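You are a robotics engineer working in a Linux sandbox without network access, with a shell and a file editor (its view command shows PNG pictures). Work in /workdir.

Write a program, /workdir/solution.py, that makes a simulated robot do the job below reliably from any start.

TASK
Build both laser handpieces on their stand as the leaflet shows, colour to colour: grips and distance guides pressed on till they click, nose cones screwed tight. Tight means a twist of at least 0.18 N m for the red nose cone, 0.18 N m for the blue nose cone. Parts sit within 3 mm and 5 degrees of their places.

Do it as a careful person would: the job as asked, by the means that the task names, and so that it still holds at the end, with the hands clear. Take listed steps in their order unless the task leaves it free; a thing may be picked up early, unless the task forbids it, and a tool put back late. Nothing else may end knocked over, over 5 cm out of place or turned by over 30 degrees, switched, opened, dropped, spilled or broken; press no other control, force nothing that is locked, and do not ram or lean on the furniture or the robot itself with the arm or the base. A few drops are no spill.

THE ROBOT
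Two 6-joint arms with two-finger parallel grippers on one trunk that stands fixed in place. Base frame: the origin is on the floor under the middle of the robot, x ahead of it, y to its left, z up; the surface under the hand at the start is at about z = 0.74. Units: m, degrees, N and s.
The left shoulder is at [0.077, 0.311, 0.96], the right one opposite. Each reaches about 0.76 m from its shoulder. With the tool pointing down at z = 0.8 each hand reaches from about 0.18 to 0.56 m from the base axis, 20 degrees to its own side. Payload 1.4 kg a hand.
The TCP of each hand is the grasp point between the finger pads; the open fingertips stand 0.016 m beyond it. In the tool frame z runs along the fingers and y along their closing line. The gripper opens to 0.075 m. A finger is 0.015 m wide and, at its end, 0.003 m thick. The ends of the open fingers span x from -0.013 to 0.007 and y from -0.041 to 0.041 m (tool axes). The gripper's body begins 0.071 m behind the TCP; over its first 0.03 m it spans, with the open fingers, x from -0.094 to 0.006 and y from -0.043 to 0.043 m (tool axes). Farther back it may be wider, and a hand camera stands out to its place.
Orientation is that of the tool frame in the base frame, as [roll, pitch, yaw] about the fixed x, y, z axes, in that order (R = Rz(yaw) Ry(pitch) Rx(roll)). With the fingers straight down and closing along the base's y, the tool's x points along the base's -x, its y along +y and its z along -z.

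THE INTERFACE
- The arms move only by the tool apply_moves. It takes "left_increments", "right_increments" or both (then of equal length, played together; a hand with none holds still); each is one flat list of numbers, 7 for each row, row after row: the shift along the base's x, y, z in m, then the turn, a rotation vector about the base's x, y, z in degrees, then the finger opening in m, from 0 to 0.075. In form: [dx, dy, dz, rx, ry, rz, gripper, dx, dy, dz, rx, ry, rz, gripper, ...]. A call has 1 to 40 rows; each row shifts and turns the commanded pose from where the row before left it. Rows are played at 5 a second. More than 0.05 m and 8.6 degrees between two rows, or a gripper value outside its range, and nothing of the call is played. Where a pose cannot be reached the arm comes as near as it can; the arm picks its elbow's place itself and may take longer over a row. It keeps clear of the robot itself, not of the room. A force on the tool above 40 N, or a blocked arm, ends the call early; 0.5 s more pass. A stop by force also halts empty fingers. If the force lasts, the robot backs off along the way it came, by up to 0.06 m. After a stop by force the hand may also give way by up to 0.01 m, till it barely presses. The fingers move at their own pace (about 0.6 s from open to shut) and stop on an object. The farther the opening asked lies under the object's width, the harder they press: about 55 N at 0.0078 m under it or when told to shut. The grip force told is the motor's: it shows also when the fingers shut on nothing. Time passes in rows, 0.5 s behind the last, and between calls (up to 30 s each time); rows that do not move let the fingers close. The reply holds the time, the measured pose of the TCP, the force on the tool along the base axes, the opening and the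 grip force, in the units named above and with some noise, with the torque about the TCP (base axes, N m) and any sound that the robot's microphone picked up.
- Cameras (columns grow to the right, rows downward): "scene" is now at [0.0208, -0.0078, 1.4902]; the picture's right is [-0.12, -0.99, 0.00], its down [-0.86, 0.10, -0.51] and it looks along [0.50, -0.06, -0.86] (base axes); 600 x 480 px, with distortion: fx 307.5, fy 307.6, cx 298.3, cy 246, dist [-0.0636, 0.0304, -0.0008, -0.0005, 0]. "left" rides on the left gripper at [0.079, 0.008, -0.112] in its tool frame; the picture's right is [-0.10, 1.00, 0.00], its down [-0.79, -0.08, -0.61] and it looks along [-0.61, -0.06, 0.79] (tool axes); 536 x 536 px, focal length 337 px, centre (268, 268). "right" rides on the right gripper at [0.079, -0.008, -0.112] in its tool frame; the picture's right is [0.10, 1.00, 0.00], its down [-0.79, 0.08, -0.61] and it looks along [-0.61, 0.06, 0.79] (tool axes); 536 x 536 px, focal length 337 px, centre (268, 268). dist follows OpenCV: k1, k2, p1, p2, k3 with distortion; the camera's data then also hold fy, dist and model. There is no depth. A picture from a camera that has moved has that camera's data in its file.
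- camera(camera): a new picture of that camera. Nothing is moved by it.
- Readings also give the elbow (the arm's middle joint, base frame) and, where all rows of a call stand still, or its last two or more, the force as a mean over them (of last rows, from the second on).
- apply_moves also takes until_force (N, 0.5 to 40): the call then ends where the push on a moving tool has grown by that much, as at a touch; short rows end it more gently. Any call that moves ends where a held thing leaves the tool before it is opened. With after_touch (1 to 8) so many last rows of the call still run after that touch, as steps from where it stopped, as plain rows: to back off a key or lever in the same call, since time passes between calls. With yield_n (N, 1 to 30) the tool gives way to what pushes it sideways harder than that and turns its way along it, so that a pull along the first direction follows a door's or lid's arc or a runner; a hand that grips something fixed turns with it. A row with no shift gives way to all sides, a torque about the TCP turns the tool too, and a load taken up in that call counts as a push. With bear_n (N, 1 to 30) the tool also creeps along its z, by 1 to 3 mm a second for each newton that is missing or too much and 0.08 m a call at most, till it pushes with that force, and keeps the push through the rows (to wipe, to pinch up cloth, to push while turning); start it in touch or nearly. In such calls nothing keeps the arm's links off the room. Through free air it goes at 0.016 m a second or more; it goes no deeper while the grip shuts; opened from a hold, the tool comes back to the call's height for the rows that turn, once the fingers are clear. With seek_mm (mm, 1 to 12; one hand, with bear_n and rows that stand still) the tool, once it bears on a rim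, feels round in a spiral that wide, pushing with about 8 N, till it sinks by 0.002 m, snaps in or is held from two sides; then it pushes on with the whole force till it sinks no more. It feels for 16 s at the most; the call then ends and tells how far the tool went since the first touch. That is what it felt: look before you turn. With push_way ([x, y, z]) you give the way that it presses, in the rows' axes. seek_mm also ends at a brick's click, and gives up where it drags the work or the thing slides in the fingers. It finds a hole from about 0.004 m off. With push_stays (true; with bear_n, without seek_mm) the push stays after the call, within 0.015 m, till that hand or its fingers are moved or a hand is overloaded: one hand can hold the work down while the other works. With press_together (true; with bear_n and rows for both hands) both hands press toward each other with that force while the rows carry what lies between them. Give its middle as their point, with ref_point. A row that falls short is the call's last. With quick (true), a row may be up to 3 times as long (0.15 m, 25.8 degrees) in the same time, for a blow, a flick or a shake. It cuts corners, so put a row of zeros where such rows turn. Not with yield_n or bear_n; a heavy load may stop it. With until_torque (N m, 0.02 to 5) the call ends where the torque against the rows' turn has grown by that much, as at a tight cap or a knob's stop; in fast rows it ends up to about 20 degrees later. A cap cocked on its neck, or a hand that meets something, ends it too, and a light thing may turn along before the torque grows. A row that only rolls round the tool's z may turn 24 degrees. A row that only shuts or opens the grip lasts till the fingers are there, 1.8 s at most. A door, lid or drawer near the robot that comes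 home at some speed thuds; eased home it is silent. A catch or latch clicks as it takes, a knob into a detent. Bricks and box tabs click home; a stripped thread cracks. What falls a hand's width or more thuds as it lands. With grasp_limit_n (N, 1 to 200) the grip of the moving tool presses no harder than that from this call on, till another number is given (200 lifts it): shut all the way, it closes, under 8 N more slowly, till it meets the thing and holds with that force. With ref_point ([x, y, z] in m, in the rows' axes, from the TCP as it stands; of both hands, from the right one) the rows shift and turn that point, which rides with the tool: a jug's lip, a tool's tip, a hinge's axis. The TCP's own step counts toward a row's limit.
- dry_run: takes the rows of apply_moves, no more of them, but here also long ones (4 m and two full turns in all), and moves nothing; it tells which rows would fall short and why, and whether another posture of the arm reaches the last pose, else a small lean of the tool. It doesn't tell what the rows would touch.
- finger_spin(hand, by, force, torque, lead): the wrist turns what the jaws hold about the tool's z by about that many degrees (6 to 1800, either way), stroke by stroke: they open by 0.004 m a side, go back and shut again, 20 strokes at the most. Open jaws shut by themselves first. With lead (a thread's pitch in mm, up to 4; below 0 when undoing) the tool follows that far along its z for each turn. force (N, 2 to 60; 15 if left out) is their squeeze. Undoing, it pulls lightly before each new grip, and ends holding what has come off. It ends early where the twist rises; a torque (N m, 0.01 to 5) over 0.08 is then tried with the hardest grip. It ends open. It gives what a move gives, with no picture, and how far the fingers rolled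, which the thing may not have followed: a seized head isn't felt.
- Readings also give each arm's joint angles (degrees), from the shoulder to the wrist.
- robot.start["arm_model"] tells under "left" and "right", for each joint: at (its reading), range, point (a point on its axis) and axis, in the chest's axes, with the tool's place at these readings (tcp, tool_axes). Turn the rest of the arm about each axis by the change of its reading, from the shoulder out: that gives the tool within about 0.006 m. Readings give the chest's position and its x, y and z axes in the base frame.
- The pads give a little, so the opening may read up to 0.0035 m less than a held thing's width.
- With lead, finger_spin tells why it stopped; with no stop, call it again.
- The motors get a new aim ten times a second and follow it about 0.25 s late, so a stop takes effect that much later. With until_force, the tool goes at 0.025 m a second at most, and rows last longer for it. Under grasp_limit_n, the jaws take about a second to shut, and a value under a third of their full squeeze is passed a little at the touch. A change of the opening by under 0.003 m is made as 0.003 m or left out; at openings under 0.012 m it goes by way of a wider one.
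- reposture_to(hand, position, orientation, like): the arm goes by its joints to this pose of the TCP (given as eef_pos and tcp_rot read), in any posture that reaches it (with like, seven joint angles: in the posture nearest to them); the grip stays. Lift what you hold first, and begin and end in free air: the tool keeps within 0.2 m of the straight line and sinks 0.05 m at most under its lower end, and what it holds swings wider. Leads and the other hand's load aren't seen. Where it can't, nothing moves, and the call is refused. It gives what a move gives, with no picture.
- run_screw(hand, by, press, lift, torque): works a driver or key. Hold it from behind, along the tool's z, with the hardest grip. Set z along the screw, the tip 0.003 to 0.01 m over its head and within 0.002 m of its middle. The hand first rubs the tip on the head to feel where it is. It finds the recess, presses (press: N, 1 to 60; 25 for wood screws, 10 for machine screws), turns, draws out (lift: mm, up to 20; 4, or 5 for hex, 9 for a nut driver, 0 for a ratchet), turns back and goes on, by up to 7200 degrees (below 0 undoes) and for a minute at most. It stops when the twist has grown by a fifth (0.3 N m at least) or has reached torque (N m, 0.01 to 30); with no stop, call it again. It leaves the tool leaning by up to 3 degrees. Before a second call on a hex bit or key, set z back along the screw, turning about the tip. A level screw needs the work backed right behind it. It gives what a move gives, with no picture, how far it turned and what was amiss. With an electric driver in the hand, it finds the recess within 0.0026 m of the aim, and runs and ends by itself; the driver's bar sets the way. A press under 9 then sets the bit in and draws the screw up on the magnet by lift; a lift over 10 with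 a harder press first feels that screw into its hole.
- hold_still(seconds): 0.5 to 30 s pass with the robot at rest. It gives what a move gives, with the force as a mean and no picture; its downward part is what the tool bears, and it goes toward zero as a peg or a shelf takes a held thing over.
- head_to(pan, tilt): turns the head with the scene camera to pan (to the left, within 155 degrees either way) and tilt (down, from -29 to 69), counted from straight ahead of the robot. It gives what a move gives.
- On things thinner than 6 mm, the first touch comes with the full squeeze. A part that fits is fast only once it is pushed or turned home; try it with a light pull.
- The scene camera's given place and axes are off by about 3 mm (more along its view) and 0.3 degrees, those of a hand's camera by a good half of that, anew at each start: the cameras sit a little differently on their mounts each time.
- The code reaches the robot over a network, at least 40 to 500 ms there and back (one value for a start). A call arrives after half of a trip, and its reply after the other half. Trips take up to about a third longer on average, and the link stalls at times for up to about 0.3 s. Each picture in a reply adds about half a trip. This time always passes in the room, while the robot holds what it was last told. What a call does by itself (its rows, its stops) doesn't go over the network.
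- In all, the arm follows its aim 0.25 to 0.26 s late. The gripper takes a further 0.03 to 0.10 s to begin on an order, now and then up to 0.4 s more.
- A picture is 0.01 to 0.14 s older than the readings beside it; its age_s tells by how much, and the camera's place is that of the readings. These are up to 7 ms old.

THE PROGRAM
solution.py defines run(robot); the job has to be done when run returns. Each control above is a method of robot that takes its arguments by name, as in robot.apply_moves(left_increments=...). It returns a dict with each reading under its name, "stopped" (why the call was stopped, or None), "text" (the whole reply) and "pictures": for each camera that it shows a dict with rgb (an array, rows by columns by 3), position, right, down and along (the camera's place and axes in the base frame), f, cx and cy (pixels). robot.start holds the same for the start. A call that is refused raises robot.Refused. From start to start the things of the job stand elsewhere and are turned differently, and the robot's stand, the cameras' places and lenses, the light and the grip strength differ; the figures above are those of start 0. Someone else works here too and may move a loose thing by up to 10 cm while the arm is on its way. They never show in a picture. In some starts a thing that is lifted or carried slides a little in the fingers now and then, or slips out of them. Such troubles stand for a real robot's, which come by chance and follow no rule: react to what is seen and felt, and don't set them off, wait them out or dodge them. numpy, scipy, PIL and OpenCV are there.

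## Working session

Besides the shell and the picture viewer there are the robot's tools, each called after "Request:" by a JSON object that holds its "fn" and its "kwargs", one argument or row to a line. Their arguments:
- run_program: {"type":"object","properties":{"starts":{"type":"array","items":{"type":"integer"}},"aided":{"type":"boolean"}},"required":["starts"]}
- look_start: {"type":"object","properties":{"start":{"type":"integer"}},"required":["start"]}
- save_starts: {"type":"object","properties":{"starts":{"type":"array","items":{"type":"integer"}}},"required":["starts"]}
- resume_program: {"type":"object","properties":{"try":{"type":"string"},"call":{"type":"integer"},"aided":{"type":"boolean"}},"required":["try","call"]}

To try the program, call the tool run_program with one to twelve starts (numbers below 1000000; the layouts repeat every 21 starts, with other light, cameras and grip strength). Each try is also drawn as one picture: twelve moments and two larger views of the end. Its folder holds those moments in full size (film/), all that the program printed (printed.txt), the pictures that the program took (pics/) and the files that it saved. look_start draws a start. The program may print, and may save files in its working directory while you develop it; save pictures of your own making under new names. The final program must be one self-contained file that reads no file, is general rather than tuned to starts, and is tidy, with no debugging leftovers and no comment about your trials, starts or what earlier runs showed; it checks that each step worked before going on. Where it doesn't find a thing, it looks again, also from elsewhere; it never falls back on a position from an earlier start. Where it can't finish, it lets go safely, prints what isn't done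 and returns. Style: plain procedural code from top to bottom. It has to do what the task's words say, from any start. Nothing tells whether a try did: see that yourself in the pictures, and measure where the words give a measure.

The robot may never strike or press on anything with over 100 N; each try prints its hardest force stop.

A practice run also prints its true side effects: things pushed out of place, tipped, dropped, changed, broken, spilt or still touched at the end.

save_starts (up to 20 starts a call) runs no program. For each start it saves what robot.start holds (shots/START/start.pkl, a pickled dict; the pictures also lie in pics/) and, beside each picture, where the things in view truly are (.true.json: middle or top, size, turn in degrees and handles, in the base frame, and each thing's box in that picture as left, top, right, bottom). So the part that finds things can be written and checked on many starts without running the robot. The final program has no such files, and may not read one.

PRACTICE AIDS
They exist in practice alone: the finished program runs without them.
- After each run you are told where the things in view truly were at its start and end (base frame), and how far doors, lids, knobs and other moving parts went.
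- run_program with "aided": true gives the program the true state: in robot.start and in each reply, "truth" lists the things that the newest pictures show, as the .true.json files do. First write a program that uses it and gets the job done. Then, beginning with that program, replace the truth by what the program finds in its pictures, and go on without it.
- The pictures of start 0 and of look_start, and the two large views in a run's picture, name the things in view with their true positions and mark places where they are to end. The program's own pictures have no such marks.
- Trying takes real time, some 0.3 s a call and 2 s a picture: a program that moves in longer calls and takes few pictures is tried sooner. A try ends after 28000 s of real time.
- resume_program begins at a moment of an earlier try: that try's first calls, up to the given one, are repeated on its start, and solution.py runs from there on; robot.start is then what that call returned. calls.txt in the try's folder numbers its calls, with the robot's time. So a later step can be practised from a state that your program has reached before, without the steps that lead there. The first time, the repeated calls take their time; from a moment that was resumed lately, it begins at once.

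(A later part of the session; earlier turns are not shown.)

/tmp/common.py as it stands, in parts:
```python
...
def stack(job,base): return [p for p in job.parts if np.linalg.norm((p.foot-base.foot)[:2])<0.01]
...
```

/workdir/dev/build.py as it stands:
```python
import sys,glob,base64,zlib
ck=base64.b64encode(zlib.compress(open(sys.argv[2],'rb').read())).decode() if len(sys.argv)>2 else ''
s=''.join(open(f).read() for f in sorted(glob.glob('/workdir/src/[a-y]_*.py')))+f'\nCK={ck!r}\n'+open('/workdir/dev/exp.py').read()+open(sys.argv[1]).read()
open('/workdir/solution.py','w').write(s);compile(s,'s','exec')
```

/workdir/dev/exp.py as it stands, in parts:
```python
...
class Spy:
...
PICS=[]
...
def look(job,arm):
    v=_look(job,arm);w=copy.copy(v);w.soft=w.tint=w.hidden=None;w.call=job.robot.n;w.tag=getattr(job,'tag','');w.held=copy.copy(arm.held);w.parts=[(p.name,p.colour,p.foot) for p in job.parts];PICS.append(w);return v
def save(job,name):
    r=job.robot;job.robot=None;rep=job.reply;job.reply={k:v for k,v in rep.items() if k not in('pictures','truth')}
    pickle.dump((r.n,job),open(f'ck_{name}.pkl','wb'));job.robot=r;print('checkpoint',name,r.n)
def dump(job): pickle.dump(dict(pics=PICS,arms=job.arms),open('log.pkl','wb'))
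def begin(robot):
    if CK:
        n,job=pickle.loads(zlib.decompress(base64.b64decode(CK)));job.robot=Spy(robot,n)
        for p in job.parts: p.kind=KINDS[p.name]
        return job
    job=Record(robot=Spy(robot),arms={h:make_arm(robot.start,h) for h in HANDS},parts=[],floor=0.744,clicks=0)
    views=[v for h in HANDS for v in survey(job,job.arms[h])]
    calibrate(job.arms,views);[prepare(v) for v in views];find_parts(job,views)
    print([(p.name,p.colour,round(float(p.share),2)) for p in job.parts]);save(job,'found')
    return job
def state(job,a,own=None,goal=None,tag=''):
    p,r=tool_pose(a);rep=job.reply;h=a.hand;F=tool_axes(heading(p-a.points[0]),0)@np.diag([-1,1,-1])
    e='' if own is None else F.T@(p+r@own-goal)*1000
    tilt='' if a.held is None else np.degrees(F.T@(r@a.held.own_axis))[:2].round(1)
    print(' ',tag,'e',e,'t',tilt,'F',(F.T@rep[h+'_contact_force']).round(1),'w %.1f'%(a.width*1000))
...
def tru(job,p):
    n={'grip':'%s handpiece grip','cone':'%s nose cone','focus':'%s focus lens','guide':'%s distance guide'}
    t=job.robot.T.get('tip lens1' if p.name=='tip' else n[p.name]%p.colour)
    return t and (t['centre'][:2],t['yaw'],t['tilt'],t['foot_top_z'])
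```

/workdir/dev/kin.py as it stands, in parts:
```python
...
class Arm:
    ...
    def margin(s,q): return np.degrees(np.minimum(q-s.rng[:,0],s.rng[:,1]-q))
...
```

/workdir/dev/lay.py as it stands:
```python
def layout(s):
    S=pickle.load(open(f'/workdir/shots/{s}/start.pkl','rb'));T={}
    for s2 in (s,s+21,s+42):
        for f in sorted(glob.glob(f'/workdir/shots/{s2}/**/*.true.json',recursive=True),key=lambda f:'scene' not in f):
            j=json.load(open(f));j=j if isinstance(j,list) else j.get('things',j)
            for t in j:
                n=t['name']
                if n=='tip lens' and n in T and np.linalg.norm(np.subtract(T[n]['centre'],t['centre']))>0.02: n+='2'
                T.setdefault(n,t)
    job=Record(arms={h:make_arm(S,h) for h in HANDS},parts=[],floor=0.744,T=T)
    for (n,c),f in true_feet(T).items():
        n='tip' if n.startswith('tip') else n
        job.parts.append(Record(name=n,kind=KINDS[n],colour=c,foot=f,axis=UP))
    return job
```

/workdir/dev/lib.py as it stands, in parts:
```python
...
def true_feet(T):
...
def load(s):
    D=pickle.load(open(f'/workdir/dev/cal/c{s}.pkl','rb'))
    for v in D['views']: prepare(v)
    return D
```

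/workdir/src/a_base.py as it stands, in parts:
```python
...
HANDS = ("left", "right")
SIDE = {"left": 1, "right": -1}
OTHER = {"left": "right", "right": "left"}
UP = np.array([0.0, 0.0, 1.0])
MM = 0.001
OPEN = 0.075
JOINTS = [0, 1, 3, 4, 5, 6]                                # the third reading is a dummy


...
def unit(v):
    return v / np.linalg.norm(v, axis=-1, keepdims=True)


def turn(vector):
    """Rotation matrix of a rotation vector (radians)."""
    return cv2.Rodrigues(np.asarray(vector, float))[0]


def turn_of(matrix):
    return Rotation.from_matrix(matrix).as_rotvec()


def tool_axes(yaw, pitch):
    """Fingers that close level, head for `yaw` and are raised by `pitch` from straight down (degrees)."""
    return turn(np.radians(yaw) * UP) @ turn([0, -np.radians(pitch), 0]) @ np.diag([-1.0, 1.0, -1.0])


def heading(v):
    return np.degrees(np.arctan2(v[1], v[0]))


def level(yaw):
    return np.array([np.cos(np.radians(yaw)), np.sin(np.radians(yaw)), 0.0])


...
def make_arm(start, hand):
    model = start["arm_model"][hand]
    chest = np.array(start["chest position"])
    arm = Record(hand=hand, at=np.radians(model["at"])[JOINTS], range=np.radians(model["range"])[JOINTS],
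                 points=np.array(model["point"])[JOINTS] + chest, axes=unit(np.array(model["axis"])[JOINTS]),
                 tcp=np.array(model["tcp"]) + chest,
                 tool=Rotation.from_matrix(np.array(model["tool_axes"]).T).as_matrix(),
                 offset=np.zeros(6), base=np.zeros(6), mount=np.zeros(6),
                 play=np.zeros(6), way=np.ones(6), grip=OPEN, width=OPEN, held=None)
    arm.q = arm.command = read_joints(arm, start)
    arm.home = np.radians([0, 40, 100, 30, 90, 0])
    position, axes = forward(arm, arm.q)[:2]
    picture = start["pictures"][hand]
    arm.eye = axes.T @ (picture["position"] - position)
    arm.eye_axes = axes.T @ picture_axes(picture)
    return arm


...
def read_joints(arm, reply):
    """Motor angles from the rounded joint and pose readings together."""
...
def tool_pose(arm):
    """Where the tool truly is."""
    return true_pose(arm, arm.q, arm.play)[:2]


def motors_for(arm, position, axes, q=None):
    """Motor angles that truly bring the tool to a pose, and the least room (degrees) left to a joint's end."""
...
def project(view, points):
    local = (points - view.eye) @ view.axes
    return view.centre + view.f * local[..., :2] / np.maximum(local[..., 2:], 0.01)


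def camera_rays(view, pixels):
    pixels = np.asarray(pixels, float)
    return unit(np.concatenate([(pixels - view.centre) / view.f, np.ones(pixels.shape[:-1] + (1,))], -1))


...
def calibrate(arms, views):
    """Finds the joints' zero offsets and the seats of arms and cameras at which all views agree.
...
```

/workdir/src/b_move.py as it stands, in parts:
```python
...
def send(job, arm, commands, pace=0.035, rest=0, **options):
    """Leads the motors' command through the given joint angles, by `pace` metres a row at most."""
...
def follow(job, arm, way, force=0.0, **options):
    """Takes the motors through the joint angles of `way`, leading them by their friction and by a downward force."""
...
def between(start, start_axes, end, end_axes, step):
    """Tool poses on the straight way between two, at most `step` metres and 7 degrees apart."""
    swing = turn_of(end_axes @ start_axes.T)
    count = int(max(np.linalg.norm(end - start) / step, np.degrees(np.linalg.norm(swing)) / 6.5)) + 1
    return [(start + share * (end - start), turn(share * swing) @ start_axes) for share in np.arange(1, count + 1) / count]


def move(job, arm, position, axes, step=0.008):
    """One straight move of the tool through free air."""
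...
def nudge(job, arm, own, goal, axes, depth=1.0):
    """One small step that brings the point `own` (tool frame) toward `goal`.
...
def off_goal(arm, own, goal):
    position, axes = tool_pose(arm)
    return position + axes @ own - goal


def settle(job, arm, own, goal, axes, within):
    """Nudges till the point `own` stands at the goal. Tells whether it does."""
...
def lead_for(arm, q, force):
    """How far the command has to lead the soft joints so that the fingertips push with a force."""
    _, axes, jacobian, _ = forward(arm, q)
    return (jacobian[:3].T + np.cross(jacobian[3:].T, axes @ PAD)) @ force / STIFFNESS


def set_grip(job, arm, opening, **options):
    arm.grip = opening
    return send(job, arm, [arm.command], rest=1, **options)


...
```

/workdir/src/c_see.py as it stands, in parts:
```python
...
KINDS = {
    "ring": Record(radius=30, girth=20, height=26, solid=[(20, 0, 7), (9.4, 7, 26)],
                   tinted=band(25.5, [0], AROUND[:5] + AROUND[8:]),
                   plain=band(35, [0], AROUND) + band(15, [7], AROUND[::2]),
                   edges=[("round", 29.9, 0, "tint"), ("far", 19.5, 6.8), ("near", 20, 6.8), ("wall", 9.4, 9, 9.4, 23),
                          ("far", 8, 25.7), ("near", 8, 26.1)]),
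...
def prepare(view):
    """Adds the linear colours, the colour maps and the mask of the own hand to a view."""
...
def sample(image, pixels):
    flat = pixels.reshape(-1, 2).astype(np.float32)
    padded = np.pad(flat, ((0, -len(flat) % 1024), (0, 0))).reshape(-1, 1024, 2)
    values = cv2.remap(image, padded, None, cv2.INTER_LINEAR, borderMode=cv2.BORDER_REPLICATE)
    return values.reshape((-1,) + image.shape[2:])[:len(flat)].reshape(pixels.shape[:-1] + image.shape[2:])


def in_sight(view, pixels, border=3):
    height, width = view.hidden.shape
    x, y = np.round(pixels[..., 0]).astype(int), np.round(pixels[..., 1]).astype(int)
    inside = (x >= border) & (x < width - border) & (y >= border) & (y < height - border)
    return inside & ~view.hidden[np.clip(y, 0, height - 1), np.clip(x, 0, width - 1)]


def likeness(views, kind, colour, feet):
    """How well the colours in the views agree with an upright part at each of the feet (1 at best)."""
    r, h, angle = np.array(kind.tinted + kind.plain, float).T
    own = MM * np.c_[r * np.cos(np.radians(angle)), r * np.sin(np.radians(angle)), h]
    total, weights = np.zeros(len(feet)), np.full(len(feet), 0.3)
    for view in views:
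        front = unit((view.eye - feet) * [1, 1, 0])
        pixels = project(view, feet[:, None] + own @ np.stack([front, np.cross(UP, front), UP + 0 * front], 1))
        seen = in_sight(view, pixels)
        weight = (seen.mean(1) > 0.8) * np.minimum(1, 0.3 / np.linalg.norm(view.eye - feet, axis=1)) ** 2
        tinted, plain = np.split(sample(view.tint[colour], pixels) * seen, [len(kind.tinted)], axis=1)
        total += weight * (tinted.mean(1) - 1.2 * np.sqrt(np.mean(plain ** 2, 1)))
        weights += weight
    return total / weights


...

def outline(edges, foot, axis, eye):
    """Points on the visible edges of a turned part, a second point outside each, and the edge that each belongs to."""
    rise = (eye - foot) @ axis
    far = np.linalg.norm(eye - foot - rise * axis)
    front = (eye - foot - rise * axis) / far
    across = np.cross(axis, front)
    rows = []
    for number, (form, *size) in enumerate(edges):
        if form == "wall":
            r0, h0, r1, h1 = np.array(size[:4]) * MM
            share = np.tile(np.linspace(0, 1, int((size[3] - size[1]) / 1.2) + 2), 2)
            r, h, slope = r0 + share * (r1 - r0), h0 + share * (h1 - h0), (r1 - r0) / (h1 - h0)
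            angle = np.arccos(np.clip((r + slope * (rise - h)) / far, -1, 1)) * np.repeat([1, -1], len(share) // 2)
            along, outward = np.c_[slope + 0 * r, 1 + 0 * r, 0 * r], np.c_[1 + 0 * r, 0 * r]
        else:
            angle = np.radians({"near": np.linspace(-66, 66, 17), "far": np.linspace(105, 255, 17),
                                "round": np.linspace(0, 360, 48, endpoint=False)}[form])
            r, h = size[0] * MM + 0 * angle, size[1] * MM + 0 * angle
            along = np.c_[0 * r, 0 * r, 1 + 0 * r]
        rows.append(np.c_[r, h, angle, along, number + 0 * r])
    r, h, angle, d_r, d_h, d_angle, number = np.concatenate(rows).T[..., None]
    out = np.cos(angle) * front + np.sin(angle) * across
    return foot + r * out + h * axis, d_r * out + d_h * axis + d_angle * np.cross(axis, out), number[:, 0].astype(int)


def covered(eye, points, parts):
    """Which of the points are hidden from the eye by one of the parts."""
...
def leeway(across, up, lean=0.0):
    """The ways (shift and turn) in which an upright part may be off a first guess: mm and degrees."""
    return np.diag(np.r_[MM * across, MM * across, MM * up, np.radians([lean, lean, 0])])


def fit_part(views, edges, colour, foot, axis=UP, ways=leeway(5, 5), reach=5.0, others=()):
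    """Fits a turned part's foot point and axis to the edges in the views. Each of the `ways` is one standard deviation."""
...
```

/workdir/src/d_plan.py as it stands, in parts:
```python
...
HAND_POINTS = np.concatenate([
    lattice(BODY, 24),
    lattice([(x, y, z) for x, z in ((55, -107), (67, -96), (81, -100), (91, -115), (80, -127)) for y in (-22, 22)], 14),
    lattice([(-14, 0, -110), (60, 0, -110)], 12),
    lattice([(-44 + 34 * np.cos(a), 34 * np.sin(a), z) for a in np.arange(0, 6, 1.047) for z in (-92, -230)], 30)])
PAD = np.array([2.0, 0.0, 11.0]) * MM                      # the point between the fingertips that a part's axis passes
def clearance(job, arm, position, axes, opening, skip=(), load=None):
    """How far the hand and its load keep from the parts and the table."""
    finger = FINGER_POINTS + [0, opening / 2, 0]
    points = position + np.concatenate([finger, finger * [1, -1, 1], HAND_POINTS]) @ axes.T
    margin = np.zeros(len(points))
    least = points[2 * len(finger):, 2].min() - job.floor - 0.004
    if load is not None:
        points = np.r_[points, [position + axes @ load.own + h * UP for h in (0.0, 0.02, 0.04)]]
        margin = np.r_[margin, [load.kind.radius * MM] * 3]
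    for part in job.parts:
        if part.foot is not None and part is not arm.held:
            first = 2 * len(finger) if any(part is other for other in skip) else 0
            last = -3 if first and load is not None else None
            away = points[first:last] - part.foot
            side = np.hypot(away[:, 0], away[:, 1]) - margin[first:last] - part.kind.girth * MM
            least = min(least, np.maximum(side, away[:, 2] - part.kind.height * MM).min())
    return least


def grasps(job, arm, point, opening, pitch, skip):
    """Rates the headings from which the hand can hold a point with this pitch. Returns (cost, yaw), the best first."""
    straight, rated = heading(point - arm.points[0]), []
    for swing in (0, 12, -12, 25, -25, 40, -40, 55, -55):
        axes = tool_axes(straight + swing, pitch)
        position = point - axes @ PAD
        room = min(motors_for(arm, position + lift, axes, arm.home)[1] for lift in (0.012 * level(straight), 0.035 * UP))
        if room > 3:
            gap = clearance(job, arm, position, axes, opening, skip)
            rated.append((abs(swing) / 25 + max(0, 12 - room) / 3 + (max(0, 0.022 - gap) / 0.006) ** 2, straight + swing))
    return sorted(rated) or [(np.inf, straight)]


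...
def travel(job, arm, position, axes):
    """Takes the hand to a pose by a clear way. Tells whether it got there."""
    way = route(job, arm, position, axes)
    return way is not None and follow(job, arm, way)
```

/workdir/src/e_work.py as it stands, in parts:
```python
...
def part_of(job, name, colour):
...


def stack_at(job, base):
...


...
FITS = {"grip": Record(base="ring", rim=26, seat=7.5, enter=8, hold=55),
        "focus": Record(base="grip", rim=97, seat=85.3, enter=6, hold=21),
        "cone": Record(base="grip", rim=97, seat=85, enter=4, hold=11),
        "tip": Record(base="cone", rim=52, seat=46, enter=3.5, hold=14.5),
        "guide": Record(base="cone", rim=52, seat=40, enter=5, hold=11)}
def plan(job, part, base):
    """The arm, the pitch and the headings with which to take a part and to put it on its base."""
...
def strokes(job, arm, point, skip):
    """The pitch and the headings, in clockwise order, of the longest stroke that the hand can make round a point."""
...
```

```bash
cd /workdir && cp -r src /tmp/src_v1 && python3 - <<'E'
import re
def sub(f,a,b):
    s=open(f).read();assert s.count(a)==1,(f,a,s.count(a));open(f,'w').write(s.replace(a,b))
A,B,C,D='src/a_base.py','src/b_move.py','src/c_see.py','src/d_plan.py'
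sub(A,'''    arm.q = arm.command = read_joints(arm, start)
''','''    arm.range[2, 0] = np.radians(25)                       # a nearly straight elbow can't be steered finely
    arm.q = arm.command = read_joints(arm, start)
''')
sub(A,'''OPEN = 0.075
''','''OPEN = 0.075
TABLE = 0.74
''')
sub(D,'''    least = points[2 * len(finger):, 2].min() - job.floor - 0.004
''','''    least = points[2 * len(finger):, 2].min() - TABLE - 0.008
''')
sub(D,'''            side = np.hypot(away[:, 0], away[:, 1]) - margin[first:last] - part.kind.girth * MM
            least = min(least, np.maximum(side, away[:, 2] - part.kind.height * MM).min())
''','''            along = away @ part.axis
            side = np.linalg.norm(away - np.outer(along, part.axis), axis=1) - margin[first:last] - part.kind.girth * MM
            least = min(least, np.max([side, along - part.kind.height * MM, -along], axis=0).min())
''')
sub(D,"(0.012 * level(straight), 0.035 * UP)","(0.012 * level(straight), 0.045 * UP)")
E
cat > /tmp/t.py <<'E'
exec(open('/workdir/dev/lib.py').read());exec(open('/workdir/dev/lay.py').read())
def note(*a): pass
for s in range(21):
    job=layout(s);out=[]
    for p in job.parts: p.mounted=p.name=='ring'
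    if len(job.parts)<12: print(s,'parts',len(job.parts))
    for name,fit in FITS.items():
        for c in('red','blue'):
            part=next((p for p in job.parts if p.name==name and p.colour in(c,'gold') and not p.mounted),None)
            if part is None: continue
            base=part_of(job,fit.base,c)
            arm,pitch,t,pu=plan(job,part,base)
            o=2*part.kind.girth*MM+0.026;h=fit.hold*MM*UP
            cost=grasps(job,arm,part.foot+h,o,pitch,[part])[0][0]+grasps(job,arm,base.foot+fit.seat*MM*UP+h,o-.01,pitch,stack_at(job,base))[0][0]
            part.foot=base.foot+fit.seat*MM*UP;part.mounted=True
            x=''
            if name=='cone':
                p,r=strokes(job,arm,base.foot+0.096*UP,stack_at(job,base));x='/%d:%d'%(p,6*len(r)-6)
            out.append('%s%d(%.0f)%s'%(arm.hand[0],pitch,cost,x))
    print(s,' '.join(out),flush=True)
E
time python3 /tmp/t.py
```

```text
0 l35(0) l15(0) r45(0) r30(0) l35(0)/40:102 l15(0)/15:132 r50(2) r40(0) r45(0) r30(0)
1 l20(0) l40(0) r35(0) r35(0) l20(0)/15:132 l40(1)/45:42 r40(2) r40(0) r40(0) r40(0)
2 l20(0) l30(0) r25(0) r45(0) l20(0)/15:132 l35(0)/30:72 r25(3) r50(0) r25(0) r45(1)
3 l15(0) l15(0) r35(0) r25(0) l15(0)/15:132 l20(0)/15:132 r40(2) r40(0) r35(0) r25(0)
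4 l25(0) l20(0) r40(0) r15(0) l30(0)/35:132 l20(0)/15:132 r45(2) r40(0) r40(1) r20(0)
5 l20(0) l25(0) l30(0) r50(1) l15(0)/15:132 l15(0)/15:132 r30(3) r50(2) r30(0) l45(0)
6 l20(0) l35(0) r30(0) r15(0) l25(0)/25:132 l40(0)/45:72 r35(2) r40(0) r35(0) r20(0)
7 l30(0) l20(0) r40(0) r15(0) l35(0)/40:108 l25(0)/20:132 r45(2) r40(0) r40(0) r20(0)
8 l20(0) l40(0) r15(0) r40(0) l25(0)/25:132 l45(0)/45:42 r25(2) r40(0) r20(0) r40(0)
9 l30(0) l25(0) r15(0) r35(0) l35(0)/40:120 l30(0)/40:126 r30(2) r40(0) r15(0) r40(0)
10 l20(0) l25(0) r35(0) r20(0) l20(0)/15:132 l30(0)/30:108 r40(2) r40(0) r40(0) r20(0)
11 l20(0) l20(0) l35(0) r30(0) l20(0)/15:132 l15(0)/15:132 l45(2) r40(0) r45(0) r35(0)
12 r40(0) l20(0) r15(0) r20(0) l45(0)/45:48 l25(0)/25:132 r35(2) r35(0) r20(0) r25(0)
13 l25(0) l25(0) r40(0) r15(0) l30(0)/35:132 l25(0)/30:132 r40(2) r40(0) r40(0) r20(0)
14 l15(0) l20(0) r30(0) r25(0) l15(0)/15:132 l25(0)/25:132 r35(3) r40(0) r35(0) r30(0)
15 l55(0) l30(0) r25(0) r30(0) l50(3)/55:30 l35(0)/55:132 r35(2) r35(0) r30(0) r30(0)
16 l35(1) l55(3) r15(0) r30(0) l40(0)/55:120 r30(0)/30:132 r35(1) r35(0) r20(0) r30(0)
17 l20(0) l40(0) r20(0) r45(0) l20(0)/15:132 l40(0)/45:54 r30(2) r45(0) r25(0) r45(0)
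18 l30(0) l15(0) r45(0) r20(0) l30(0)/40:120 l20(0)/15:132 r45(2) r40(0) r45(1) r20(0)
19 l15(0) l35(0) r25(0) r45(1) l20(0)/15:132 l35(0)/30:60 r30(2) r50(0) r30(0) r50(1)
20 l20(0) l25(0) r25(0) r45(1) l15(0)/15:132 l30(0)/30:108 r30(2) r50(2) r30(0) l50(2)
real	3m29.951s
user	3m25.591s
sys	0m0.130s
```

```bash
cd /workdir && python3 - <<'E'
s=open('src/c_see.py').read()
a=s.index('def likeness');b=s.index('def outline')
new='''def likeness(views, kind, colour, feet, axes=UP):
    """How well the colours in the views agree with a part at each of the feet (1 at best)."""
    r, h, angle = np.array(kind.tinted + kind.plain, float).T
    own = MM * np.c_[r * np.cos(np.radians(angle)), r * np.sin(np.radians(angle)), h]
    total, weights, axes = np.zeros(len(feet)), np.full(len(feet), 0.3), axes + 0 * feet
    for view in views:
        across = unit(np.cross(axes, view.eye - feet))
        pixels = project(view, feet[:, None] + own @ np.stack([np.cross(across, axes), across, axes], 1))
        seen = in_sight(view, pixels)
        weight = (seen.mean(1) > 0.8) * np.minimum(1, 0.3 / np.linalg.norm(view.eye - feet, axis=1)) ** 2
        tinted, plain = np.split(sample(view.tint[colour], pixels) * seen, [len(kind.tinted)], axis=1)
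        total += weight * (tinted.mean(1) - 1.2 * np.sqrt(np.mean(plain ** 2, 1)))
        weights += weight
    return total / weights


def box(*sides):
    """Offsets on a grid, given for x, y and z as (reach, step) in mm."""
    return MM * np.array(list(itertools.product(*(np.arange(-reach, reach + 0.01, step) for reach, step in sides))))


def search(views, kind, colour, floor, axis=UP, count=4):
    """The likeliest (likeness, foot) of a part with this axis that rests on something at about the height `floor`."""
    rise = MM * (kind.radius * (1 - abs(axis[2])) + kind.height * max(0, -axis[2]))
    spot, guesses = MM * np.mean([h for _, h, _ in kind.tinted]) * axis, []
    for view in views:
        _, _, sizes, middles = cv2.connectedComponentsWithStats(np.uint8((view.tint[colour] > 0.5) & ~view.hidden))
        rays = camera_rays(view, middles[1:][sizes[1:, cv2.CC_STAT_AREA] > 25]) @ view.axes.T
        rays = rays[rays[:, 2] < -0.15]
        guesses += list(view.eye + rays * ((floor + rise + spot[2] - view.eye[2]) / rays[:, 2:]) - spot)
    feet = (np.reshape(guesses, (-1, 1, 3)) + box((16, 8), (16, 8), (0, 1))).reshape(-1, 3)
    feet = np.unique(np.round(feet[(np.abs(feet[:, :2] - [0.48, 0]) < [0.3, 0.65]).all(1)] / 0.004), axis=0) * 0.004
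    scores, found = likeness(views, kind, colour, feet, axis) if len(feet) else [], []
    while len(found) < count and len(feet):
        near = feet[scores.argmax()] + box((8, 2), (8, 2), (9, 3))
        fine = likeness(views, kind, colour, near, axis)
        found.append((fine.max(), near[fine >= fine.max() - 0.04].mean(0)))
        apart = np.linalg.norm((feet - found[-1][1])[:, :2], axis=1) > 0.02
        feet, scores = feet[apart], scores[apart]
    return sorted(found, key=lambda item: -item[0])


'''
open('src/c_see.py','w').write(s[:a]+new+s[b:])
E
rm src/e_work.py
cat > src/e_find.py <<'E'


# ---------------------------------------------------------------- finding the parts

SURVEY = [(0.40, 0.40, 0.98, 5, 5), (0.42, 0.22, 0.96, -10, 10), (0.40, 0.04, 0.97, -35, 15),
          (0.44, 0.04, 0.94, -10, 45), (0.42, 0.12, 0.92, -55, 40), (0.42, 0.28, 0.92, 0, 45),
          (0.42, 0.40, 0.93, -40, 30)]


def rest_pose(arm):
    return np.array([0.33, SIDE[arm.hand] * 0.42, 0.98]), tool_axes(0, 30)


def park(job, arm):
    position, axes = rest_pose(arm)
    return np.linalg.norm(tool_pose(arm)[0] - position) < 0.03 or travel(job, arm, position, axes)


def survey(job, arm):
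    views, side = [], SIDE[arm.hand]
    for x, y, z, yaw, pitch in SURVEY:
        move(job, arm, np.array([x, side * y, z]), tool_axes(side * yaw, pitch), 0.03)
        views.append(look(job, arm))
    move(job, arm, *rest_pose(arm), 0.03)
    return views


def overview(job, arm, spot, swing=0):
    """Looks down on a spot of the table from well above the parts. Gives a list of that view, empty if it can't."""
    spot = np.r_[spot[:2], TABLE]
    for far, pitch in itertools.product((0.17, 0.23, 0.29), (20, 30, 40)):
        axes = tool_axes(heading(spot - arm.points[0]) + swing, pitch)
        position = spot - far * axes[:, 2]
        if motors_for(arm, position, axes, arm.home)[1] > 4 and clearance(job, arm, position, axes, OPEN) > 0.025:
            return [look(job, arm)] if park(job, job.arms[OTHER[arm.hand]]) and travel(job, arm, position, axes) else []
    return []


def middle(part):
    return part.foot + part.kind.height * MM / 2 * part.axis


def placed(job, but=None):
    return [part for part in job.parts if part.foot is not None and part is not but]


def part_of(job, name, colour):
    return next(part for part in job.parts if part.name == name and part.colour == colour)


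def stack_at(job, base):
    return [part for part in placed(job) if np.linalg.norm((part.foot - base.foot)[:2]) < 0.01]


def candidates(job, views, part):
    """Fits of a part to the views at places that no other part takes, the best first."""
    floor, fits = TABLE + (0.019 if part.name == "ring" else 0.003), []
    for score, foot in search(views, part.kind, part.colour, floor):
        if score > 0.2 and all(np.linalg.norm((foot - other.foot)[:2]) > 0.018 for other in placed(job, part)):
            fits.append(fit_part(views, part.kind.edges, part.colour, foot, others=placed(job, part)))
    return sorted([fit for fit in fits if fit.share > 0.45], key=lambda fit: -fit.share * fit.support)


def find(job, views, part):
    """Sets a part's place from several views. Tells whether they show it."""
    fits = [fit for fit in candidates(job, views, part) if fit.support > 60]
    if fits:
        part.foot, part.axis, part.last = fits[0].foot, fits[0].axis, fits[0].foot
        job.taken.append(part.foot)
        note('find', part.name, part.colour, part.foot * 1000, part.axis, fits[0].share, fits[0].support)
    return bool(fits)


def look_for(job, part):
    """Looks for a part where it was last, then all over the table, and at each likely spot from three sides."""
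    grid = [np.array([x, y, TABLE]) for x in (0.3, 0.43, 0.56) for y in (-0.45, -0.27, -0.09, 0.09, 0.27, 0.45)]
    for spot in [part.last] + sorted(grid, key=lambda spot: np.linalg.norm(spot - part.last)):
        views = overview(job, job.arms[HANDS[int(spot[1] < 0)]], spot)
        likely = [fit.foot for fit in candidates(job, views, part)[:2]] + [spot] * (spot is part.last)
        for foot in likely:
            arm = job.arms[HANDS[int(foot[1] < 0)]]
            if find(job, [view for swing in (45, 0, -45) for view in overview(job, arm, foot, swing)], part):
                return True
    return False


def check_loose(job, view):
    """Forgets the places of the loose parts that the view should show, but doesn't. Tells whether all are there."""
    gone = []
    for part in placed(job):
        points = part.foot + MM * np.outer([h for _, h, _ in part.kind.tinted], part.axis)
        if part.mounted or np.linalg.norm(part.foot - view.eye) > 0.45 or covered(view.eye, points, placed(job, part)).any():
            continue
        if in_sight(view, project(view, points[:, None] + box((25, 25), (25, 25), (0, 1)))).all():
            score = likeness([view], part.kind, part.colour, part.foot + box((6, 2), (6, 2), (0, 1)), part.axis).max()
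            note('   there', part.name, part.colour, score)
            gone += [part] * bool(score < 0.2)
    for part in gone:
        part.foot = None
    return not gone


def best_fit(view, part, starts, ways, others=()):
    """Fits a part in one view from each (foot, axis) of the starts, and gives the fit that most edges agree with."""
    return max((fit_part([view], part.kind.edges, part.colour, foot, axis, ways, others=others) for foot, axis in starts),
               key=lambda fit: fit.support)


def see_loose(job, view, part):
    """Finds a loose part in one view near where it was. Tells whether it is there."""
    feet = part.foot + box((14, 2), (14, 2), (0, 1))
    scores = likeness([view], part.kind, part.colour, feet)
    starts = [(part.foot, UP), (feet[scores >= scores.max() - 0.03].mean(0), UP)]
    fit = best_fit(view, part, starts, leeway(3, 0.5), placed(job, part))
    note('loose', (fit.foot - part.foot) * 1000, fit.share, scores.max())
    part.foot = fit.foot if fit.share > 0.4 else None
    return fit.share > 0.4


def see_stack(job, view, base):
    """Measures where the stack of a mounted part stands for the arm that took the view."""
    starts = [(foot, UP) for foot in base.foot + box((3, 3), (3, 3), (0, 1))]
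    fit = best_fit(view, base, starts, leeway(3, 0.7), placed(job, base))
    shift = fit.foot - base.foot
    note('stack', base.name, shift * 1000, fit.share, fit.support)
    if fit.share > 0.5 and fit.support > 35 and np.linalg.norm(shift) < 0.009:
        for part in stack_at(job, base):
            part.foot = part.foot + shift * part.mounted


def see_held(arm, view):
    """Measures how the held part lies in the fingers. Tells whether it is seen there."""
    part, axes = arm.held, view.tool_axes
    turns = axes.T * np.radians([[0.3], [min(3, part.kind.height / 15)], [0.3]])
    ways = np.r_[np.c_[axes.T * [[3 * MM], [0.3 * MM], [3 * MM]], np.zeros((3, 3))],
                 np.c_[np.cross(turns, axes @ (part.own - PAD)), turns]]
    for slides, tilts in ((box((3, 3), (0, 1), (3, 3)), [0]), (box((16, 8), (0, 1), (24, 8)), [0, 15, -15])):
        starts = [(view.tool + axes @ (PAD + slide + tilt @ (part.own - PAD)), axes @ tilt @ part.own_axis)
                  for slide in slides for tilt in (turn([0, np.radians(angle), 0]) for angle in tilts)]
        fit = best_fit(view, part, starts, ways)
        if fit.share > 0.5:
            break
    own, own_axis = axes.T @ (fit.foot - view.tool), axes.T @ fit.axis
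    note('held', (own - part.own) * 1000, np.degrees(np.cross(part.own_axis, own_axis))[1], fit.share, len(starts))
    if fit.share > 0.4:
        part.own, part.own_axis = own, own_axis
    part.foot, part.axis = view.tool + axes @ part.own, axes @ part.own_axis
    return fit.share > 0.4


def see_gap(job, view, part, base):
    """How far above its seat a part stands on its base. Infinite where it isn't seen there."""
    see_stack(job, view, base)
    seat = base.foot + FITS[part.name].seat * MM * UP
    fit = best_fit(view, part, [(seat + h * MM * UP, UP) for h in range(0, 13, 3)], leeway(0.5, 3), placed(job, part))
    note('gap', (fit.foot - seat) * 1000, fit.share, tru(job, part))
    return fit.foot[2] - seat[2] if fit.share > 0.4 else np.inf
E
cat > src/f_work.py <<'E'


# ---------------------------------------------------------------- handling a part

# For each step: what the part goes on; above that one's foot, the height of the rim and of the seat; the gap over the
# seat at which the part may be let go; and how high above its own foot it is held (mm).
FITS = {"grip": Record(base="ring", rim=26, seat=7.5, gap=10, hold=55, clicks=True),
        "focus": Record(base="grip", rim=97, seat=85.3, gap=4, hold=21, clicks=False),
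        "cone": Record(base="grip", rim=97, seat=85, gap=9, hold=11, clicks=False),
        "tip": Record(base="cone", rim=52, seat=46, gap=2.8, hold=14.5, clicks=False),
        "guide": Record(base="cone", rim=52, seat=40, gap=7, hold=11, clicks=True)}


def wide(part, spare):
    """The opening that leaves `spare` metres on either side of a part."""
    return min(OPEN, 2 * (part.kind.girth * MM + spare))


def plan(job, part, base):
    """The arm, the pitch and the headings with which to take a part and to put it on its base. None if there is none."""
    fit, options = FITS[part.name], []
    height = fit.hold * MM * UP
    for arm, pitch in itertools.product(job.arms.values(), range(15, 58, 5)):
        if part.foot[1] * SIDE[arm.hand] > -0.15:
            take = grasps(job, arm, part.foot + height, wide(part, 0.013), pitch, stack_at(job, part))[0]
            put = grasps(job, arm, base.foot + fit.seat * MM * UP + height, wide(part, 0.008), pitch, stack_at(job, base))[0]
            options.append((take[0] + put[0] + pitch / 15, arm, pitch, take[1], put[1]))
    best = min(options, key=lambda option: option[0])
    note('plan', best[0], best[1].hand, *best[2:])
    return best[1:] if best[0] < 18 else None


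def holds(arm):
    """Whether the fingers are as wide as their part, and still at about the right spot of it."""
    part = arm.held
    slide = PAD - part.own - FITS[part.name].hold * MM * part.own_axis
    return (-0.0035 < arm.width - 2 * part.kind.radius * MM < 0.002
            and np.linalg.norm(slide) < 0.009 and abs(slide @ part.own_axis) < 0.0055)


def grab(job, arm, part):
    """Shuts the fingers on a part and lifts it a little."""
    position, axes = tool_pose(arm)
    part.own, part.own_axis, part.last = axes.T @ (part.foot - position), axes.T @ part.axis, part.foot
    set_grip(job, arm, 0.0)
    part.own_axis, arm.held = unit(part.own_axis * [1, 0, 1]), part
    part.own[1] = 0.0
    return move(job, arm, position + 0.025 * UP, axes) and arm.width > 0.008


def pick(job, arm, part, yaw, pitch):
    axes, height = tool_axes(yaw, pitch), FITS[part.name].hold * MM
    arm.grip = wide(part, 0.013)
    above = max(0.035, part.kind.height * MM - height + 0.018)
    if not travel(job, arm, part.foot + (height + above) * UP - axes @ PAD, axes) or not see_loose(job, look(job, arm), part):
        return False
    if not move(job, arm, part.foot + (height + 0.01) * UP - axes @ PAD, axes) or not see_loose(job, look(job, arm), part):
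        return False
    for lift in (0.006, 0.0025):
        nudge(job, arm, PAD, part.foot + (height + lift) * UP, axes)
    settle(job, arm, PAD, part.foot + height * UP, axes, 1.2 * MM)
    note('grasp', off_goal(arm, PAD, part.foot + height * UP) * 1000)
    return grab(job, arm, part) and see_held(arm, look(job, arm)) and holds(arm)


def let_go(job, arm):
    """Opens the fingers and raises them clear of the part."""
    part, arm.held = arm.held, None
    position, axes = tool_pose(arm)
    part.foot = part.last = position + axes @ part.own
    part.axis = axes @ part.own_axis
    set_grip(job, arm, wide(part, 0.009))
    back_off(job, arm, part)


def back_off(job, arm, part):
    position, axes = tool_pose(arm)
    rise = max(part.foot[2] + part.kind.height * MM * part.axis[2] + 0.022 - (position + axes @ PAD)[2], 0.03)
    move(job, arm, position + rise * (UP - 0.3 * level(heading(-axes[:, 0]))), axes)


def upright(arm, yaw, pitch):
    """Tool axes near the given ones at which the held part stands upright."""
    axes = tool_axes(yaw, pitch)
    return turn(np.cross(axes @ arm.held.own_axis, UP)) @ axes


def press(job, arm, goal, axes, force):
    """Presses the held part straight down over the goal."""
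    own = arm.held.own
    q = motors_for(arm, goal + off_goal(arm, own, goal)[2] * UP - axes @ own, axes)[0]
    send(job, arm, [q + lead_for(arm, q, -force * UP)], 0.012, rest=2)
    state(job, arm, own, goal, 'press%d' % force)


def lower(job, arm, top, axes):
    """Lowers the held part in small steps onto the point `top`, till it enters or stays on the rim."""
    own, stalled = arm.held.own, 0
    off = off_goal(arm, own, top)
    for _ in range(16):
        aligned = np.linalg.norm(off[:2]) < 0.7 * MM + 0.15 * max(off[2], 0)
        height = off[2] - 3.5 * MM if aligned else max(off[2] - 2 * MM, min(off[2], 2 * MM))
        nudge(job, arm, own, top + height * UP, axes, 0.4)
        before, off = off, off_goal(arm, own, top)
        state(job, arm, own, top, 'down')
        stalled = stalled + 1 if off[2] < 1.5 * MM and before[2] - off[2] < 0.7 * MM else 0
        if off[2] < -1.5 * MM or stalled == 2 or not holds(arm):
            return


def feel_in(job, arm, top, depth, yaw):
    """Leans on the held part, then also rubs it about, till it has sunk by `depth`."""
    for down, rub in ((1.8, 0), (1.8, 0), (0, 1.0), (0, 1.5), (1.8, 2.0)):
        if off_goal(arm, arm.held.own, top)[2] < -depth or not holds(arm):
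            return
        command = arm.command + lead_for(arm, arm.q, -down * UP)
        ways = [(0, 1), (1, 0), (0, -1), (-1, 0), (0, 1), (0, -1)] * (rub > 0)
        pushes = [rub * (4 * out * level(yaw) + 1.3 * left * level(yaw + 90)) for out, left in ways]
        send(job, arm, [command + lead_for(arm, arm.q, push) for push in pushes] + [command], 0.005, rest=1)
        state(job, arm, arm.held.own, top, 'feel%.1f' % rub)


def insert(job, arm, base, yaw, pitch):
    """Brings the held part over its base and works it in. Tells whether it is in, and has clicked if it should."""
    part, fit = arm.held, FITS[arm.held.name]
    axes = upright(arm, yaw, pitch)
    if not travel(job, arm, base.foot + (fit.rim + 28) * MM * UP - axes @ part.own, axes):
        return False
    job.clicks = 0
    for radial in (0.0, 0.0, 1.0, -1.0, 0.0):
        for _ in range(2):
            top = base.foot + fit.rim * MM * UP
            nudge(job, arm, part.own, top + np.clip(off_goal(arm, part.own, top)[2] - 0.006, 0.008, 0.022) * UP, axes, 0.5)
        view = look(job, arm)
        if not (see_held(arm, view) and holds(arm)):
            return False
        see_stack(job, view, base)
        axes, top = upright(arm, yaw, pitch), base.foot + fit.rim * MM * UP + radial * MM * level(yaw)
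        depth = (fit.rim - fit.seat - fit.gap + 1) * MM
        lower(job, arm, top, axes)
        feel_in(job, arm, top, depth, yaw)
        if not holds(arm):
            return False
        if off_goal(arm, part.own, top)[2] < -depth + 1.5 * MM:
            force = 5
            press(job, arm, top, axes, force)
            while fit.clicks and not job.clicks and force < 32 and holds(arm):
                force += 3
                press(job, arm, top, axes, force)
            for force in [*range(force - 9, 1, -9), 1]:
                press(job, arm, top, axes, force)
            part.foot = top + off_goal(arm, part.own, top)
            if job.clicks if fit.clicks else see_gap(job, look(job, arm), part, base) < fit.gap * MM:
                return True
        press(job, arm, top, axes, 0)
        move(job, arm, top + 0.02 * UP - axes @ part.own, axes, 0.005)
    return False


# ---------------------------------------------------------------- screwing

def strokes(job, point, skip):
    """The arm, the pitch and the headings, in clockwise order, of the longest stroke that can be made round a point."""
    options = []
    for arm, pitch in itertools.product(job.arms.values(), range(15, 56, 5)):
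        run, near = [], np.linalg.norm(tool_pose(arm)[0] - point) < 0.15
        for yaw in heading(point - arm.points[0]) + np.arange(66, -67, -6):
            axes = tool_axes(yaw, pitch)
            position = point - axes @ PAD
            free = motors_for(arm, position, axes, arm.home)[1] > 5 and clearance(job, arm, position, axes, 0.056, skip) > 0.014
            run = run + [yaw] if free else []
            options.append((len(run) - pitch / 6 + 3 * near, arm, pitch, run))
    return max(options, key=lambda option: option[0])[1:]


def swing(job, arm, point, poses, **options):
    """Turns the hand round the point between its fingertips."""
    way = [arm.q]
    for axes in poses:
        way.append(motors_for(arm, point - axes @ PAD, axes, way[-1])[0])
    return follow(job, arm, way[1:], **options)


def screw(job, cone, base):
    """Turns the cone down its thread, stroke by stroke, till a new stroke meets the full twist at once."""
    arm, pitch, yaws = strokes(job, base.foot + 0.096 * UP, stack_at(job, base))
    poses, turned, stops = [tool_axes(yaw, pitch) for yaw in yaws], 0.0, 0
    note('strokes', arm.hand, pitch, yaws[0], yaws[-1], tru(job, cone), tru(job, base))
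    arm.grip, axes = 0.06, poses[len(poses) // 2]
    if not (park(job, job.arms[OTHER[arm.hand]]) and travel(job, arm, base.foot + 0.16 * UP - axes @ PAD, axes)):
        return False
    see_stack(job, look(job, arm), base)
    move(job, arm, base.foot + 0.102 * UP - axes @ PAD, axes)
    see_stack(job, look(job, arm), base)
    limit = 0.12
    for _ in range(60):
        point = base.foot + (101 - min(turned / 180, 6)) * MM * UP
        swing(job, arm, point, [axes for _, axes in between(point, tool_pose(arm)[1], point, poses[0], 1)])
        settle(job, arm, PAD, point, poses[0], 2 * MM)
        set_grip(job, arm, 0.0)
        start, gripped = tool_pose(arm)[1], abs(arm.width - 2 * cone.kind.radius * MM) < 0.004
        swing(job, arm, point, poses[1:], force=3, until_torque=limit)
        angle = -np.degrees(turn_of(tool_pose(arm)[1] @ start.T))[2]
        turned, stops = turned + angle, (stops + 1) * bool(job.reply["stopped"] and gripped)
        note('stroke', limit, angle, turned, job.reply[arm.hand + "_ft_torque"][2], arm.width * 1000, tru(job, cone), tru(job, base))
        set_grip(job, arm, 0.054)
        if limit < 0.3 and stops and turned > 1040:
            limit, stops = 0.36, 0
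        if stops >= 2 and angle < 12 and limit > 0.3 or turned > 1800:
            break
    back_off(job, arm, cone)
    return see_gap(job, look(job, arm), cone, base) < 3 * MM and stops >= 2


# ---------------------------------------------------------------- setting a part down

def put_down(job, arm):
    """Sets the held part on a free spot of the table: upright if the hand can turn it so, else on its side."""
    part, options = arm.held, []
    taken = np.array(job.taken + [middle(other) for other in placed(job, part)])
    spots = [np.array([x, SIDE[arm.hand] * y, TABLE]) for x in (0.36, 0.32) for y in (0.1, 0.16, 0.22, 0.28, 0.36)]
    spots.sort(key=lambda spot: -min(np.linalg.norm((taken - spot)[:, :2], axis=1).min(), 0.11) + 0.01 * spot[1] ** 2)
    for spot, swing_, pitch in itertools.product(spots[:2], (0, 40, -40, 80, -80), range(-40, 66, 3)):
        axes = tool_axes(heading(spot - arm.points[0]) + swing_, pitch)
        axis = axes @ part.own_axis
        tilt = np.degrees(np.arccos(np.clip(axis[2], -1, 1)))
        foot = spot + MM * (part.kind.radius * np.sin(np.radians(tilt)) + part.kind.height * max(0, -axis[2])) * UP
        position = foot - axes @ part.own
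        if motors_for(arm, position, axes, arm.home)[1] > 5 and clearance(job, arm, position, axes, wide(part, 0.009)) > 0:
            options.append(((tilt if tilt < 14 else 20 + abs(tilt - 90)) + abs(swing_) / 40, position, axes))
    if options:
        _, position, axes = min(options, key=lambda option: option[0])
        note('put down', position * 1000, axes @ part.own_axis)
        if travel(job, arm, position + 0.03 * UP, axes) and move(job, arm, position + 0.004 * UP, axes, 0.005):
            press(job, arm, position + axes @ part.own, axes, 3)
            press(job, arm, position + axes @ part.own, axes, 3)
    let_go(job, arm)
    part.foot = None


def rid(job, arm):
    """Frees the hand after a step that failed."""
    part = arm.held
    if part is not None and arm.width > 0.008:
        put_down(job, arm)
    elif part is not None:
        note('lost it')
        position, axes = tool_pose(arm)
        arm.held, part.foot, part.last = None, None, position + axes @ PAD
        move(job, arm, position + 0.04 * UP, axes)
        set_grip(job, arm, OPEN)


# ---------------------------------------------------------------- the job

def mount(job, part, base):
    """Puts one part on its base, trying anew after a mishap. Tells whether it sits there, fastened."""
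    note('=====', part.name, part.colour)
    job.tag = part.name
    for _ in range(8):
        for lost in [other for other in job.parts if other.foot is None]:
            if not look_for(job, lost):
                return False
        how = plan(job, part, base)
        if how is None:
            return False
        arm, pitch, take_yaw, put_yaw = how
        if not all(check_loose(job, view) for view in overview(job, arm, part.foot)):
            continue
        if not (park(job, job.arms[OTHER[arm.hand]]) and pick(job, arm, part, take_yaw, pitch)
                and insert(job, arm, base, put_yaw, pitch)):
            rid(job, arm)
            continue
        let_go(job, arm)
        part.foot, part.axis, part.mounted = base.foot + FITS[part.name].seat * MM * UP, UP, True
        gap = see_gap(job, look(job, arm), part, base)
        if part.name == "cone" and gap < 0.01:
            return screw(job, part, base)
        if FITS[part.name].clicks or gap < 2.5 * MM:
            return True
        part.foot, part.mounted = part.foot + gap * UP if gap < np.inf else None, False
    return False


def make_job(robot):
    job = Record(robot=robot, arms={hand: make_arm(robot.start, hand) for hand in HANDS}, taken=[], clicks=0)
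    job.parts = [Record(name=name, kind=kind, colour="gold" if name == "tip" else colour, foot=None, axis=UP,
                        last=np.array([0.5, 0.0, TABLE]), mounted=name == "ring")
                 for name, kind in KINDS.items() for colour in ("red", "blue")]
    return job
E
python3 - <<'E'
s=open('/workdir/dev/exp.py').read()
a=s.index("    job=Record(robot=Spy(robot)");b=s.index("def state")
s=s[:a]+'''    job=make_job(Spy(robot))
    views=[v for h in HANDS for v in survey(job,job.arms[h])]
    calibrate(job.arms,views)
    for p in job.parts: find(job,views,p)
    for w,v in zip(PICS,views): w.eye,w.axes,w.tool,w.tool_axes=v.eye,v.axes,v.tool,v.tool_axes
    save(job,'found')
    return job
'''+s[b:]
open('/workdir/dev/exp.py','w').write(s)
s=open('/workdir/dev/lay.py').read()
s=s.replace("floor=0.744,T=T","T=T,taken=[]")
open('/workdir/dev/lay.py','w').write(s)
E
cat > /tmp/t.py <<'E'
exec(open('/workdir/dev/lib.py').read())
def note(*a): pass
for f in sorted(glob.glob('/workdir/dev/cal/c*.pkl')):
    D=pickle.load(open(f,'rb'));T=D.get('T') or D.get('truth');F=true_feet(T)
    views=[prepare(v) for v in D['views']]
    job=Record(taken=[],parts=[Record(name=name, kind=kind, colour="gold" if name == "tip" else colour, foot=None, axis=UP,mounted=name == "ring") for name, kind in KINDS.items() for colour in ("red", "blue")])
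    t=time.time();out=[]
    for p in job.parts:
        c=candidates(job,views,p)
        find(job,views,p)
        d=min([np.linalg.norm(p.foot-x) for k,x in F.items() if k[1]==p.colour and k[0].startswith(p.name)] or [-1]) if p.foot is not None else 9
        out.append('%.0f:%s'%(d*1000,'/'.join('%.0f'%x.support for x in c)))
    print(f[-7:],' '.join(out),round(time.time()-t,1),flush=True)
E
python3 /tmp/t.py
```

```text
/c1.pkl 8:1734 9:1418 2:2187 2:1417 2:1143 2:1224 2:1166 2:1119 2:858/729 2:727 2:812 2:1427 10.2
c11.pkl 4:1562 4:735 6:1598/1576 6:1385 6:841 6:979 7:1390 7:1199 8:1285/1032 8:1032 8:1207 7:1659 10.0
c12.pkl 5:1548 5:1169 11:2649 11:1982 11:1105 11:1106 10:874 10:433 10:728/708 10:696 10:820 10:932 9.5
c14.pkl 9:1196 9:1547 3:1606 3:1593 4:666 3:1109 3:1002 3:1063 3:836/672 3:666 3:998 3:1607 10.1
c16.pkl 7:1413 7:1659 2:2859 2:2714 2:1508 2:1698 2:1061 2:800 2:665/626 2:626 2:842 2:895 9.6
c19.pkl 12:1481 12:1521 12:1534 12:1166 11:880 11:959 16:1122 17:960 17:978/712 17:710 18:807 17:1531 10.0
/c3.pkl 1:1303 2:1295 5:1235 6:1456/1454 5:1093 5:1052 5:1444 5:1111 5:1119/841 5:839 6:1028 6:1541 8.9
/c5.pkl 6:726 7:1256 2:1262 2:1246 2:792 3:850 3:1357 3:1162 3:1220/1039 3:1040 2:1222 2:1611 11.1
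/c6.pkl 11:1553 10:1471 6:2105 5:1438 6:993 6:1092 5:966 5:931 4:790/761 4:744 4:741 4:1066 9.3
/c9.pkl 14:1493 14:1490 10:2323 11:1536 11:1052 10:1222 8:988 7:888 7:682/680 7:671 7:865 8:1064 9.3
```

```bash
cd /workdir && python3 - <<'E'
def sub(f,a,b,n=1):
    s=open(f).read();assert s.count(a)==n,(f,a,s.count(a));open(f,'w').write(s.replace(a,b))
sub('src/a_base.py',"TABLE = 0.74\n","")
sub('src/d_plan.py','''    points = position + np.concatenate([finger, finger * [1, -1, 1], HAND_POINTS]) @ axes.T
    margin = np.zeros(len(points))
    least = points[2 * len(finger):, 2].min() - TABLE - 0.008
''','''    own = np.concatenate([finger, finger * [1, -1, 1], HAND_POINTS])
    points, margin = position + own @ axes.T, np.zeros(len(own))
    least = points[own[:, 2] < -0.02, 2].min() - job.table - 0.004
''')
s=open('src/e_find.py').read().replace('TABLE','job.table');open('src/e_find.py','w').write(s)
s=open('src/f_work.py').read().replace('last=np.array([0.5, 0.0, TABLE])','last=np.array([0.5, 0.0, job.table])').replace('TABLE','job.table').replace('taken=[], clicks=0','table=0.74, taken=[], clicks=0');open('src/f_work.py','w').write(s)
sub('dev/exp.py',"    for w,v in zip(PICS","    job.table=np.median([p.foot[2] for p in placed(job) if not p.mounted])-0.004;note('table',job.table*1000)\n    for w,v in zip(PICS")
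sub('dev/lay.py',"T=T,","T=T,table=0.74,")
sub('dev/exp.py',"w.parts=[(p.name,p.colour,p.foot) for p in job.parts]","w.parts=[(p.name,p.colour,p.foot) for p in job.parts];w.T=copy.deepcopy(job.robot.T)")
E
cat > dev/full.py <<'E'
def run(robot):
    job=begin(robot)
    try:
        for name,fit in FITS.items():
            arm=job.arms['left' if name in('grip','cone') else 'right']
            for c in sorted(('red','blue'),key=lambda c:-np.linalg.norm(part_of(job,'ring',c).foot-arm.points[0])):
                part=next((p for p in job.parts if p.name==name and p.colour in(c,'gold') and not p.mounted),None)
                if not mount(job,part,part_of(job,fit.base,c)):
                    print('FAILED');job.robot.camera(camera='scene');return
                save(job,name+c)
        for a in job.arms.values(): park(job,a)
        print('DONE')
    finally: dump(job);print(' '*2500)
E
python3 dev/build.py dev/full.py; python3 -m pyflakes solution.py 2>/dev/null | head
```

```text
(no output)
```

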